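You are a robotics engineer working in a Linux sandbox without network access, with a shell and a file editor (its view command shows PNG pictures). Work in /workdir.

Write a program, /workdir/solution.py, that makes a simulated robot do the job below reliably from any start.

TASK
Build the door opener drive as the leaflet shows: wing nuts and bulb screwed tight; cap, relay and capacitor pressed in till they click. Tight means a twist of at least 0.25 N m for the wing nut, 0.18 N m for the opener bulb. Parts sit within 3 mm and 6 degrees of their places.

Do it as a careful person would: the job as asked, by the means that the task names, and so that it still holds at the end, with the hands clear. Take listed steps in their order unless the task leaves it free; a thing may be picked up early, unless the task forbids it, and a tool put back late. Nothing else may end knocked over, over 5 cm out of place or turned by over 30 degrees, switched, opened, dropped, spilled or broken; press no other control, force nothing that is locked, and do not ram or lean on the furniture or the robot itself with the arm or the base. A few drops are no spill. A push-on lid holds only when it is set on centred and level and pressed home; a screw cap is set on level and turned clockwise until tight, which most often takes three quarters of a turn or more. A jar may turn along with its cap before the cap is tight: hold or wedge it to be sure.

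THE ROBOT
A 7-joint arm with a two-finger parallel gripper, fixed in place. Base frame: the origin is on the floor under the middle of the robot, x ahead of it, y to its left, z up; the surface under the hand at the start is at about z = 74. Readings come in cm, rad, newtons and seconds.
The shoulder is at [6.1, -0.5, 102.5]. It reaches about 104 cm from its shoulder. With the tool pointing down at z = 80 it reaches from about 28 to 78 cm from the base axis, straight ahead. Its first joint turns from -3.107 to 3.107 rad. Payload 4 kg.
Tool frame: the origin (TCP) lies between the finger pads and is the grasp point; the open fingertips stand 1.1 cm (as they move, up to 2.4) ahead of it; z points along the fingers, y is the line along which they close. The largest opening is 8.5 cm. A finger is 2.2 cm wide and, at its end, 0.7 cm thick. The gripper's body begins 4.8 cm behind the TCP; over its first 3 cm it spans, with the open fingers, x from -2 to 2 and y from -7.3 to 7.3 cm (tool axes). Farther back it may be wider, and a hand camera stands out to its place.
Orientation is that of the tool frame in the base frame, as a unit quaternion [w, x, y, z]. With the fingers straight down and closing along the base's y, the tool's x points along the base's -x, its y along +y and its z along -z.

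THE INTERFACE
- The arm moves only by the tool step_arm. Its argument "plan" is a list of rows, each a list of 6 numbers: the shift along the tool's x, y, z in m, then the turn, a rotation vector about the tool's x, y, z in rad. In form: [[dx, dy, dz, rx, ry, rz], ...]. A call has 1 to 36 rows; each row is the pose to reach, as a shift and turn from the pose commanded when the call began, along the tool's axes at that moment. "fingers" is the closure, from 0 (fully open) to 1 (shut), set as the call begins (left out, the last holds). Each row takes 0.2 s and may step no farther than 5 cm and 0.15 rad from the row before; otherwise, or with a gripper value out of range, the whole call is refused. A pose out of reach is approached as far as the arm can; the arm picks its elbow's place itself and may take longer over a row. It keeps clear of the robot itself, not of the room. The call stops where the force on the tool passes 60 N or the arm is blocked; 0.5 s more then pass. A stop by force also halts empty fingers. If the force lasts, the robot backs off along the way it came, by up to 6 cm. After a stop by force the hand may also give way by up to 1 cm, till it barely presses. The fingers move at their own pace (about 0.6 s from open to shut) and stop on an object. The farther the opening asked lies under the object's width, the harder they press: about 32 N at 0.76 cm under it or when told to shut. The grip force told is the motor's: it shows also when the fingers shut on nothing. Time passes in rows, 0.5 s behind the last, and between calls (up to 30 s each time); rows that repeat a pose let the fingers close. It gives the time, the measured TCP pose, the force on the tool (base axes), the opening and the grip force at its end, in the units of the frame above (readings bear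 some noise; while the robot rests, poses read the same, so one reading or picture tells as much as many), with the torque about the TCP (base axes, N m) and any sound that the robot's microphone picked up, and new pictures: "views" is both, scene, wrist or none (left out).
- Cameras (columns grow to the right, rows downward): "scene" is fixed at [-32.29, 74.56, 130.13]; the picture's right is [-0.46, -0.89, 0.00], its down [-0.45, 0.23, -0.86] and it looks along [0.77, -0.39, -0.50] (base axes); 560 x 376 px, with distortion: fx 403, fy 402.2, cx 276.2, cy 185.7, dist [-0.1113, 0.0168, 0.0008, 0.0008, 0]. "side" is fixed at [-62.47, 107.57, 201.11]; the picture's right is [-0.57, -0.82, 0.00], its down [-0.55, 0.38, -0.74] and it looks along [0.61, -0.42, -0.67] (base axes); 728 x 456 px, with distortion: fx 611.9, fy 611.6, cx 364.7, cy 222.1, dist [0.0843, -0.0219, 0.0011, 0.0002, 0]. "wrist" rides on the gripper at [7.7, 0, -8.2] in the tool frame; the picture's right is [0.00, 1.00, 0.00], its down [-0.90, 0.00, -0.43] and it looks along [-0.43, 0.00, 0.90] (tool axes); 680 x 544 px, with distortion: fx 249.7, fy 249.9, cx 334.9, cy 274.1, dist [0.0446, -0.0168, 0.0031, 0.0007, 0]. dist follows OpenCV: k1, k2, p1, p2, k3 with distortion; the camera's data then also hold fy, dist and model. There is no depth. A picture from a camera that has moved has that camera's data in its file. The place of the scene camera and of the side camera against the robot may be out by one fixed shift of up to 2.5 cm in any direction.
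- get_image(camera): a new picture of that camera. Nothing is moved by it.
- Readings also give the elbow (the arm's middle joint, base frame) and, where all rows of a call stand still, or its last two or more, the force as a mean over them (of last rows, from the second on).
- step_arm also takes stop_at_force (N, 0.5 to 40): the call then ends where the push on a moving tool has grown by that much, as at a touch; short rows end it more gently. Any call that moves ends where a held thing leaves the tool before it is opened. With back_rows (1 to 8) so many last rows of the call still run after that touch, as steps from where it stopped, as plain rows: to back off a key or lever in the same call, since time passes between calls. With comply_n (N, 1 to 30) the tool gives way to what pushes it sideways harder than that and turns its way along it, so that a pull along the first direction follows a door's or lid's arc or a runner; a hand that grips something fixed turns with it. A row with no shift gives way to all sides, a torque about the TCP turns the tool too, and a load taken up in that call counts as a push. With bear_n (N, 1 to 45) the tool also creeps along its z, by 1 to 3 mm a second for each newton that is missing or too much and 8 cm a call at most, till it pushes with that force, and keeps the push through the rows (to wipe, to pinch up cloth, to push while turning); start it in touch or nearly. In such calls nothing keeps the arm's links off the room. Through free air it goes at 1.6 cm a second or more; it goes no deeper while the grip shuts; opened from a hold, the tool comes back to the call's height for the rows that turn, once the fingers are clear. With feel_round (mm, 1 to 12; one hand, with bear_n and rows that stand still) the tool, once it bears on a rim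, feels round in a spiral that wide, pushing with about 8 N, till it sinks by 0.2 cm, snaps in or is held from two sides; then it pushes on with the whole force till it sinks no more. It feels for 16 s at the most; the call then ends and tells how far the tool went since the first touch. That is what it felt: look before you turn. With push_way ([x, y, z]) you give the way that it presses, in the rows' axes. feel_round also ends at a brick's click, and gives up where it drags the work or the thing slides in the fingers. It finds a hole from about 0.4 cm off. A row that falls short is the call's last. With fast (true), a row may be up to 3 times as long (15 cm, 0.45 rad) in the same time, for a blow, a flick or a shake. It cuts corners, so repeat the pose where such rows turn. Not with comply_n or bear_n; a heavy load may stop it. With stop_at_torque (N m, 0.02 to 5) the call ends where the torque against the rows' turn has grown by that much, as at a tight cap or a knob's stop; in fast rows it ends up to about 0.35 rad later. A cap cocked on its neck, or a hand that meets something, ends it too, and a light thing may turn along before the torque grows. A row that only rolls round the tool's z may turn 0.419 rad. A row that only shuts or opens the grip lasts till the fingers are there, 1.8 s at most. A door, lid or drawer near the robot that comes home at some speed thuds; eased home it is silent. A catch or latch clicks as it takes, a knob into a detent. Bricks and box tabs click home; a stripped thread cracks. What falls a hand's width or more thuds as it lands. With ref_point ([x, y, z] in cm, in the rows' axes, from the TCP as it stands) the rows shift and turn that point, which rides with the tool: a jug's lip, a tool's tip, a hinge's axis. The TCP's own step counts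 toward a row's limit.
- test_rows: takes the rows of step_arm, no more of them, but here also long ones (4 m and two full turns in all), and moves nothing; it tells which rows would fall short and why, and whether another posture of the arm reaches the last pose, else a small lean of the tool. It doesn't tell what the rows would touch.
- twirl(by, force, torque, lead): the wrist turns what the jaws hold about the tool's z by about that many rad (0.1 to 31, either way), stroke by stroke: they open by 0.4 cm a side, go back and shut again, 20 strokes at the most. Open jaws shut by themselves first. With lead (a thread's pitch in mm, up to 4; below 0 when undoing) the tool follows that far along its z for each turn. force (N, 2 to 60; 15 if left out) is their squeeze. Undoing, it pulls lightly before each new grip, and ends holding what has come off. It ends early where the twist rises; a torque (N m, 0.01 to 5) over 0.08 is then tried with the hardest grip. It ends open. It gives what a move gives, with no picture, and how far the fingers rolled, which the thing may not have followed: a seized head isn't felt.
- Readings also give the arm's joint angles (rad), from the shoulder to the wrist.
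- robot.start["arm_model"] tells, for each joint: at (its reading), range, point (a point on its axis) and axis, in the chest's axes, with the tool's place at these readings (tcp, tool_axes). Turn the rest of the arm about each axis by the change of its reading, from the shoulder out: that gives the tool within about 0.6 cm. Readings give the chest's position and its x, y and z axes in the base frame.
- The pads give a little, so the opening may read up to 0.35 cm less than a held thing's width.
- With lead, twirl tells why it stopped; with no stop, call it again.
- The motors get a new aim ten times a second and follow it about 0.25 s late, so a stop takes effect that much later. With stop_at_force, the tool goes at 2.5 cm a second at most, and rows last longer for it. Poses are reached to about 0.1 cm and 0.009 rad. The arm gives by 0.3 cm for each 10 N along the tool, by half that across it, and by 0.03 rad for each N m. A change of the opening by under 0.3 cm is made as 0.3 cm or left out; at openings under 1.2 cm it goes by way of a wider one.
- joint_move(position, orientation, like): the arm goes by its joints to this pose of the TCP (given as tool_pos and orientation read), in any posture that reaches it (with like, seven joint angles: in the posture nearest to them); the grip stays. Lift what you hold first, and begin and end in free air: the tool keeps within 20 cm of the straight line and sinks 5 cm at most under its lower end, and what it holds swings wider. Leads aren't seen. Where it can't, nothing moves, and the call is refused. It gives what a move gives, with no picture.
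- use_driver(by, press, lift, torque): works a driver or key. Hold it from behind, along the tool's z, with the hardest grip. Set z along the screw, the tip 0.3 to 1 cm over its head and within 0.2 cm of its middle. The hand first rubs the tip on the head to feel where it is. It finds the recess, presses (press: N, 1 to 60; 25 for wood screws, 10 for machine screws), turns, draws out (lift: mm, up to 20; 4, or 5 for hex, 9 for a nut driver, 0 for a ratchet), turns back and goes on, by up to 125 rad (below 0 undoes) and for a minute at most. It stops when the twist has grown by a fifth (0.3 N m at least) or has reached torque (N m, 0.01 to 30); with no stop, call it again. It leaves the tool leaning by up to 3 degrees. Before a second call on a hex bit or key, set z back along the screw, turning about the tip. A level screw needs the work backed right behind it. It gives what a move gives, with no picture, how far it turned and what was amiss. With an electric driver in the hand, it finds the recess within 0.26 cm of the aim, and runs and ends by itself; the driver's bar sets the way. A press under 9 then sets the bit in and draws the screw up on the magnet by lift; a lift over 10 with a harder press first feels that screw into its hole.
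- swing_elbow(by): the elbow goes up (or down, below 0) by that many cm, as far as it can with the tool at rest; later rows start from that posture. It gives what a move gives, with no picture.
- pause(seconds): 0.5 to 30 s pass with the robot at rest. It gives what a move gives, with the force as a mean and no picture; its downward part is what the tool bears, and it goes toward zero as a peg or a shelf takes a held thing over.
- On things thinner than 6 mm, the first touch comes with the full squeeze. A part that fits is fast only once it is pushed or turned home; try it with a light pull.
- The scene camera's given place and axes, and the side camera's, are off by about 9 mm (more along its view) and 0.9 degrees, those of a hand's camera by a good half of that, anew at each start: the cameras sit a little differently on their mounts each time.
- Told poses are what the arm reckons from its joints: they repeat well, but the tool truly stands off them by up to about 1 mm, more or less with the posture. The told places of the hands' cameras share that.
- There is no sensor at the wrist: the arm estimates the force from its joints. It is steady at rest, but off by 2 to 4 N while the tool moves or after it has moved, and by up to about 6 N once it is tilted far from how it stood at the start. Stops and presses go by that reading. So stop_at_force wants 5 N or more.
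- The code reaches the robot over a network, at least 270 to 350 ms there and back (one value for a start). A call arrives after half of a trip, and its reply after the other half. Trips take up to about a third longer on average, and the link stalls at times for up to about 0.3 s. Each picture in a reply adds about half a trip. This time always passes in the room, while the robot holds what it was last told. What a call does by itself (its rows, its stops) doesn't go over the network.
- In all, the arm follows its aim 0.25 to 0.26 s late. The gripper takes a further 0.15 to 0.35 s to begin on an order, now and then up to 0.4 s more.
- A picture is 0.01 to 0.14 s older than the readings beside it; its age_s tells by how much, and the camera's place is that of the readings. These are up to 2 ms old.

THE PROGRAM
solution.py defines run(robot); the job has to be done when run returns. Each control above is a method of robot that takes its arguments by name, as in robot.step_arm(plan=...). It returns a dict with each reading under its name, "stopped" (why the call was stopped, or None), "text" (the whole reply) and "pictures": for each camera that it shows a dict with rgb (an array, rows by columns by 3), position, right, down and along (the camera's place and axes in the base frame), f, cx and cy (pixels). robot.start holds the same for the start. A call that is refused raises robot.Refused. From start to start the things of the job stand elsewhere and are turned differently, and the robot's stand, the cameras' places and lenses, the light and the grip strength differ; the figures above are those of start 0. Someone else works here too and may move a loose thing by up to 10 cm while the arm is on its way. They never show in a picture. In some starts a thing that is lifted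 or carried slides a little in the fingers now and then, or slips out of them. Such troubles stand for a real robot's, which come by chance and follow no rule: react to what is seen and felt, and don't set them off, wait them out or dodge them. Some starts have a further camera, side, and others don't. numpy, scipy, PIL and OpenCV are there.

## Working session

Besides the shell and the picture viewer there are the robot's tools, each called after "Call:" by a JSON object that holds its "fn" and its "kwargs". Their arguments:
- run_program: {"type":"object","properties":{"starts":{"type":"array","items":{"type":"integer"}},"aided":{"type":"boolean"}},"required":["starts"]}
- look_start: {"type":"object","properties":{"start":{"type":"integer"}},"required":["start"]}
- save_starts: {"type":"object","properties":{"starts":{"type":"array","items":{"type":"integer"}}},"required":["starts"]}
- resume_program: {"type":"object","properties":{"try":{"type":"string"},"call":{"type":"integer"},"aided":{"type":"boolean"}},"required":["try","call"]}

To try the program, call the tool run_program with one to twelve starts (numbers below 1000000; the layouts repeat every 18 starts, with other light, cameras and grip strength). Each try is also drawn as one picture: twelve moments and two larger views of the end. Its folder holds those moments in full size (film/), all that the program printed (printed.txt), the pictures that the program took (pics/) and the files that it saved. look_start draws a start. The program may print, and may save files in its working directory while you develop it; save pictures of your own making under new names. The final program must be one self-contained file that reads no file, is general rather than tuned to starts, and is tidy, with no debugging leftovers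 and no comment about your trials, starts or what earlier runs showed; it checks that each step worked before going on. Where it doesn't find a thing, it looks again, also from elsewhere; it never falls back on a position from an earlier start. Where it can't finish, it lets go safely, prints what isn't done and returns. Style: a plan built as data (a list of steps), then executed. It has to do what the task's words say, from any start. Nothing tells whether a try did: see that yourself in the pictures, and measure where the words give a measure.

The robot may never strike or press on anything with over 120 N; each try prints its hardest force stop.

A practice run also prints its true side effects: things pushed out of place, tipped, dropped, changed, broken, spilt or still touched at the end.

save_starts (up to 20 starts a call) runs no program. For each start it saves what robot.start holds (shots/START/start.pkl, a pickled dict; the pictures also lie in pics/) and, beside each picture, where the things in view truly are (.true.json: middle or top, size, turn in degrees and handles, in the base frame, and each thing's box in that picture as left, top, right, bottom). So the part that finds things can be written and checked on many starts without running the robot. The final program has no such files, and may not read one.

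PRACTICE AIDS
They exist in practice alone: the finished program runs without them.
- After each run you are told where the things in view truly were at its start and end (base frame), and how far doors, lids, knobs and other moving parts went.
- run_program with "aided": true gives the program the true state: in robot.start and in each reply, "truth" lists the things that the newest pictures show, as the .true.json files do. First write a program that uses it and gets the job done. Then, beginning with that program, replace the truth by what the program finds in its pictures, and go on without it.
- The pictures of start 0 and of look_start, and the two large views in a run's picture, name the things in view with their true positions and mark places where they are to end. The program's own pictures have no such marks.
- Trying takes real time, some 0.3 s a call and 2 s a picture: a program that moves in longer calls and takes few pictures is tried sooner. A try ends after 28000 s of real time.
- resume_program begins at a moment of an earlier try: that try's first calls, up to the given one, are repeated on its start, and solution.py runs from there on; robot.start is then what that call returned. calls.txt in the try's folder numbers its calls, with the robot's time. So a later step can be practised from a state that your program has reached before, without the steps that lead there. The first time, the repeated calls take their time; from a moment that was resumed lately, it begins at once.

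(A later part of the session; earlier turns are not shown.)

Call:
{"fn": "run_program", "kwargs": {"starts": [107,119,108,109]}}

```text
start 107: the program ran to its end; ended at 1607 s after 624 calls; force stops 0; side effects: none; picture: runs/072_start107/film.png
truly, at the start (base frame, cm): flanged bearing middle [17.2, 57.8, 75.0], turned -169.0 degrees; flanged bearing middle [25.0, 56.7, 75.0], turned -62.0 degrees; drive shaft middle [30.8, 66.1, 80.4], turned -45.0 degrees; nylon gear middle [39.2, 78.0, 75.6], turned -162.0 degrees; shaft spacer middle [6.6, 66.2, 74.6], turned -171.0 degrees; bearing bridge middle [17.3, 70.4, 75.3], turned 45.0 degrees; chain sprocket middle [58.6, -0.7, 74.8], turned -130.0 degrees; control board middle [65.4, 14.2, 74.8], turned 45.0 degrees; wing nut middle [59.8, 46.7, 75.0], turned -83.0 degrees; wing nut middle [35.9, 25.3, 75.0], turned 82.0 degrees; shaft cap middle [43.6, 19.0, 74.8], turned 179.0 degrees; motor capacitor middle [76.2, 36.3, 75.7], turned -56.0 degrees; motor relay middle [45.5, 13.6, 75.5], turned -163.0 degrees; opener bulb middle [71.5, 8.2, 75.9], turned -165.0 degrees; opener chassis middle [41.0, 41.0, 78.6], turned -45.0 degrees
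truly, at the end (base frame, cm): flanged bearing middle [38.7, 40.8, 75.8], turned 104.0 degrees; flanged bearing middle [38.7, 40.9, 82.4], turned -157.0 degrees; drive shaft middle [38.7, 40.8, 80.4], turned 129.0 degrees; nylon gear middle [38.7, 40.8, 78.5], turned -170.0 degrees; shaft spacer middle [38.7, 40.8, 80.7], turned 65.0 degrees; bearing bridge middle [38.7, 40.8, 82.2], turned -45.0 degrees; chain sprocket middle [38.7, 41.0, 84.3], turned 128.0 degrees; control board middle [45.7, 45.7, 77.9], turned -45.0 degrees; wing nut middle [42.8, 36.7, 83.6], turned 115.0 degrees; wing nut middle [34.6, 44.9, 83.6], turned -94.0 degrees; shaft cap middle [38.7, 40.9, 86.0], turned 78.0 degrees; motor capacitor middle [45.4, 29.3, 77.5], turned -31.0 degrees; motor relay middle [28.3, 45.6, 76.5], turned -135.0 degrees; opener bulb middle [52.6, 35.9, 79.4], turned 112.0 degrees; opener chassis middle [41.0, 41.0, 78.6], turned -45.0 degrees; leaflet middle [63.9, 63.7, 87.3], turned -41.0 degrees
lower bearing: done
shaft: done
gear: done
spacer: done
bridge: done
left wing nut: done
right wing nut: done
upper bearing: done
sprocket: done
cap: done
board: done
bulb: done
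capacitor: done
relay: done

start 119: the program ran to its end; ended at 1648 s after 654 calls; force stops 0; side effects: none; picture: runs/072_start119/film.png
truly, at the start (base frame, cm): flanged bearing middle [10.2, 41.9, 75.0], turned 28.0 degrees; flanged bearing middle [18.4, 72.4, 75.0], turned -76.0 degrees; drive shaft middle [34.3, 62.6, 80.4], turned -45.0 degrees; nylon gear middle [18.4, 51.8, 75.6], turned -8.0 degrees; shaft spacer middle [26.5, 32.3, 74.6], turned 143.0 degrees; bearing bridge middle [20.9, 66.8, 75.3], turned 45.0 degrees; chain sprocket middle [59.3, 5.9, 74.8], turned 66.0 degrees; control board middle [68.4, 15.0, 74.8], turned -60.0 degrees; wing nut middle [61.4, 21.2, 75.0], turned -124.0 degrees; wing nut middle [45.5, 12.5, 75.0], turned 122.0 degrees; shaft cap middle [68.1, -0.6, 74.8], turned -9.0 degrees; motor capacitor middle [55.3, 13.1, 75.7], turned 39.0 degrees; motor relay middle [87.2, 26.3, 75.5], turned -127.0 degrees; opener bulb middle [73.8, 27.2, 75.9], turned 108.0 degrees; opener chassis middle [44.5, 37.5, 78.6], turned -45.0 degrees
truly, at the end (base frame, cm): flanged bearing middle [42.2, 37.3, 75.8], turned -138.0 degrees; flanged bearing middle [42.3, 37.4, 82.4], turned -119.0 degrees; nylon gear middle [42.3, 37.3, 78.5], turned -43.0 degrees; shaft spacer middle [42.3, 37.3, 80.7], turned -14.0 degrees; bearing bridge middle [42.3, 37.3, 82.2], turned 135.0 degrees; chain sprocket middle [42.3, 37.4, 84.3], turned 135.0 degrees; control board middle [49.2, 42.2, 77.9], turned -45.0 degrees; wing nut middle [46.3, 33.2, 83.6], turned 42.0 degrees; wing nut middle [38.1, 41.4, 83.6], turned -93.0 degrees; shaft cap middle [42.3, 37.4, 86.0], turned -169.0 degrees; motor capacitor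 middle [48.9, 25.7, 77.5], turned -6.0 degrees; motor relay middle [31.8, 42.0, 76.5], turned -134.0 degrees; opener bulb middle [56.1, 32.3, 79.4], turned -133.0 degrees; opener chassis middle [44.5, 37.5, 78.6], turned -45.0 degrees; leaflet middle [66.5, 57.6, 87.3], turned -44.0 degrees
lower bearing: done
shaft: done
gear: done
spacer: done
bridge: done
left wing nut: done
right wing nut: the part has slipped out of the fingers
right wing nut: done
upper bearing: done
sprocket: done
cap: done
board: done
bulb: done
capacitor: done
relay: done

start 108: the program ran to its end; ended at 1453 s after 581 calls; force stops 0; side effects: none; picture: runs/072_start108/film.png
truly, at the start (base frame, cm): flanged bearing middle [27.2, 35.0, 75.0], turned 139.0 degrees; flanged bearing middle [30.5, 53.8, 75.0], turned -141.0 degrees; drive shaft middle [34.3, 62.6, 80.4], turned -45.0 degrees; nylon gear middle [22.2, 48.1, 75.6], turned -57.0 degrees; shaft spacer middle [25.9, 56.7, 74.6], turned -46.0 degrees; bearing bridge middle [20.9, 66.8, 75.3], turned 45.0 degrees; chain sprocket middle [86.0, 23.7, 74.8], turned 173.0 degrees; control board middle [76.5, 38.7, 74.8], turned 48.0 degrees; wing nut middle [73.8, 9.5, 75.0], turned -16.0 degrees; wing nut middle [62.0, 6.0, 75.0], turned -3.0 degrees; shaft cap middle [56.1, 14.5, 74.8], turned 127.0 degrees; motor capacitor middle [38.2, 22.2, 75.7], turned 173.0 degrees; motor relay middle [52.5, 6.6, 75.5], turned 165.0 degrees; opener bulb middle [46.4, 15.0, 75.9], turned -107.0 degrees; opener chassis middle [44.5, 37.5, 78.6], turned -45.0 degrees
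truly, at the end (base frame, cm): flanged bearing middle [42.2, 37.2, 75.8], turned 47.0 degrees; flanged bearing middle [42.3, 37.3, 82.4], turned 104.0 degrees; drive shaft middle [42.2, 37.2, 80.4], turned -43.0 degrees; nylon gear middle [42.2, 37.2, 78.5], turned -43.0 degrees; shaft spacer middle [42.2, 37.2, 80.7], turned -79.0 degrees; bearing bridge middle [42.3, 37.3, 82.2], turned 135.0 degrees; chain sprocket middle [42.3, 37.3, 84.3], turned 18.0 degrees; control board middle [49.2, 42.2, 77.9], turned -45.0 degrees; wing nut middle [46.3, 33.2, 83.6], turned 147.0 degrees; wing nut middle [38.1, 41.4, 83.6], turned 162.0 degrees; shaft cap middle [42.2, 37.3, 86.0], turned -16.0 degrees; motor capacitor middle [48.9, 25.7, 77.5], turned 1.0 degrees; motor relay middle [31.8, 42.0, 76.5], turned -44.0 degrees; opener bulb middle [56.1, 32.3, 79.4], turned 112.0 degrees; opener chassis middle [44.6, 37.5, 78.6], turned -45.0 degrees; leaflet middle [59.6, 65.0, 87.3], turned -61.0 degrees
lower bearing: done
shaft: done
gear: done
spacer: done
bridge: done
left wing nut: done
right wing nut: done
upper bearing: done
sprocket: done
cap: done
board: done
bulb: done
capacitor: done
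relay: done

start 109: the program ran to its end; ended at 1470 s after 586 calls; force stops 0; side effects: none; picture: runs/072_start109/film.png
truly, at the start (base frame, cm): flanged bearing middle [74.4, 5.6, 75.0], turned 109.0 degrees; flanged bearing middle [66.1, 1.9, 75.0], turned 13.0 degrees; drive shaft middle [80.3, -16.6, 80.4], turned -135.0 degrees; nylon gear middle [52.6, -4.1, 75.6], turned -117.0 degrees; shaft spacer middle [67.4, -7.1, 74.6], turned 91.0 degrees; bearing bridge middle [84.5, -3.2, 75.3], turned -45.0 degrees; chain sprocket middle [25.5, -34.4, 74.8], turned 76.0 degrees; control board middle [33.8, -55.2, 75.1], turned -59.0 degrees; wing nut middle [20.3, -55.0, 75.0], turned -113.0 degrees; wing nut middle [47.8, -56.8, 75.0], turned -123.0 degrees; shaft cap middle [38.0, -22.0, 74.8], turned -101.0 degrees; motor capacitor middle [22.8, -61.5, 75.7], turned -123.0 degrees; motor relay middle [40.1, -64.5, 75.5], turned 94.0 degrees; opener bulb middle [35.1, -41.3, 75.9], turned -155.0 degrees
truly, at the end (base frame, cm): flanged bearing middle [55.0, -24.6, 82.4], turned -121.0 degrees; flanged bearing middle [55.0, -24.6, 75.8], turned 159.0 degrees; drive shaft middle [55.0, -24.6, 80.4], turned -15.0 degrees; nylon gear middle [55.0, -24.6, 78.5], turned 107.0 degrees; shaft spacer middle [55.0, -24.6, 80.7], turned -71.0 degrees; bearing bridge middle [54.9, -24.6, 82.2], turned -135.0 degrees; chain sprocket middle [55.1, -24.6, 84.3], turned 46.0 degrees; control board middle [59.8, -31.6, 77.9], turned -135.0 degrees; wing nut middle [59.0, -20.5, 83.6], turned -139.0 degrees; wing nut middle [50.8, -28.7, 83.6], turned 89.0 degrees; shaft cap middle [55.0, -24.6, 86.0], turned 90.0 degrees; motor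 capacitor middle [43.4, -31.3, 77.5], turned -1.0 degrees; motor relay middle [59.7, -14.2, 76.5], turned 135.0 degrees; opener bulb middle [50.0, -38.4, 79.4], turned 20.0 degrees; opener chassis middle [55.1, -26.9, 78.6], turned -135.0 degrees; leaflet middle [78.6, -45.5, 87.3], turned -147.0 degrees
lower bearing: done
shaft: done
gear: done
spacer: done
bridge: done
left wing nut: done
right wing nut: done
upper bearing: done
sprocket: done
cap: done
board: done
bulb: done
capacitor: done
relay: done
```

```bash
cd /workdir && md5sum solution.py dev/final_068.py && sed -n 1,40p solution.py && grep -n -i -E "trial|debug|todo|earlier run|start [0-9]|traceback|print\(" solution.py; python -m pyflakes solution.py 2>&1 | head
```

```text
9ed666a757d067a935c7a89f4825ead4  solution.py
9ed666a757d067a935c7a89f4825ead4  dev/final_068.py
"""Builds the door opener drive in the order of its leaflet.

The wrist camera is calibrated on the chassis, and every thing is found by matching a model of its
shape and colours to the pictures. PLAN lists the steps; each one is carried out, checked by sight
and by feel, and tried again where the check fails.

Lengths are in cm, angles in rad, and poses are 4 x 4 matrices in the robot's base frame.
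"""
import itertools
import re
from contextlib import suppress
from dataclasses import dataclass, replace
from functools import cache, cached_property
from math import cos, pi, radians, sin
from operator import itemgetter

import cv2
import numpy as np
from numpy.linalg import inv, norm
from scipy.spatial import cKDTree
from scipy.spatial.transform import Rotation

TABLE_HEIGHT = 74.0
UP = np.array([0.0, 0.0, 1.0])
first = itemgetter(0)


class Setback(Exception):
    """A move or a check did not work out; the step may be tried again."""


# ---------------------------------------------------------------------------------------- geometry

def unit(vectors):
    return vectors / np.maximum(norm(vectors, axis=-1, keepdims=True), 1e-12)


def wrap(angle, period=2 * pi):
    return (angle + period / 2) % period - period / 2

2521:                print(f"{name}: {trouble}")
2556:            print(f"{steps_left.pop(0).name}: done")
2558:        print(f"Stopped, since {setback}. Not done: {', '.join(step.name for step in steps_left)}.")
python3.13: No module named pyflakes
```

View /workdir/runs/072_start119/film.png

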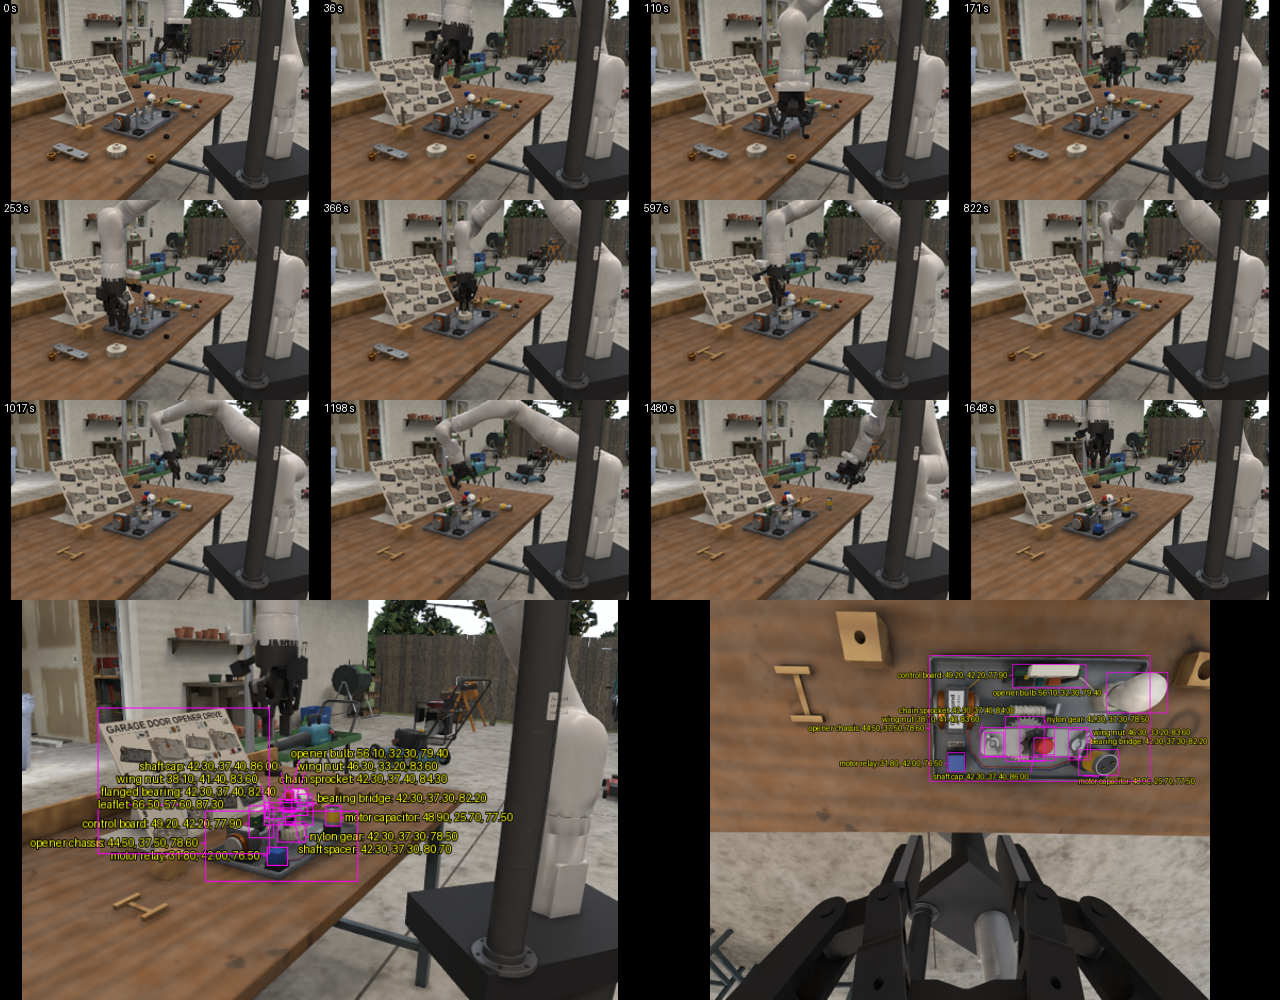

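```bash
cd /workdir && for d in runs/06[89]_* runs/07[0-2]_*; do echo "$d $(grep -c ': done' $d/printed.txt) $(cmp -s $d/solution.py solution.py && echo same) $(grep -v ': done' $d/printed.txt | tr '\n' ';')"; done
```

```text
runs/068_start90 14 same sprocket: the part has slipped out of the fingers;
runs/068_start91 14 same 
runs/068_start92 14 same right wing nut: the fingers closed to 0.00 cm instead of 0.39 cm;
runs/068_start93 14 same gear: the part has slipped out of the fingers;
runs/069_start94 14 same lower bearing: the fingers closed to 0.00 cm instead of 2.72 cm;
runs/069_start95 14 same 
runs/069_start96 14 same 
runs/069_start97 14 same 
runs/070_start100 14 same spacer: the part has slipped out of the fingers;right wing nut: the fingers closed to 0.00 cm instead of 0.39 cm;bulb: the part has slipped out of the fingers;
runs/070_start102 14 same 
runs/070_start98 14 same 
runs/070_start99 14 same lower bearing: the fingers closed to 0.00 cm instead of 2.72 cm;upper bearing: the part has slipped out of the fingers;
runs/071_start103 14 same gear: the fingers closed to 0.00 cm instead of 2.58 cm;
runs/071_start104 14 same 
runs/071_start105 14 same left wing nut: the nut is not where it should be in the fingers;
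runs/071_start106 14 same 
runs/072_start107 14 same 
runs/072_start108 14 same 
runs/072_start109 14 same 
runs/072_start119 14 same right wing nut: the part has slipped out of the fingers;
```

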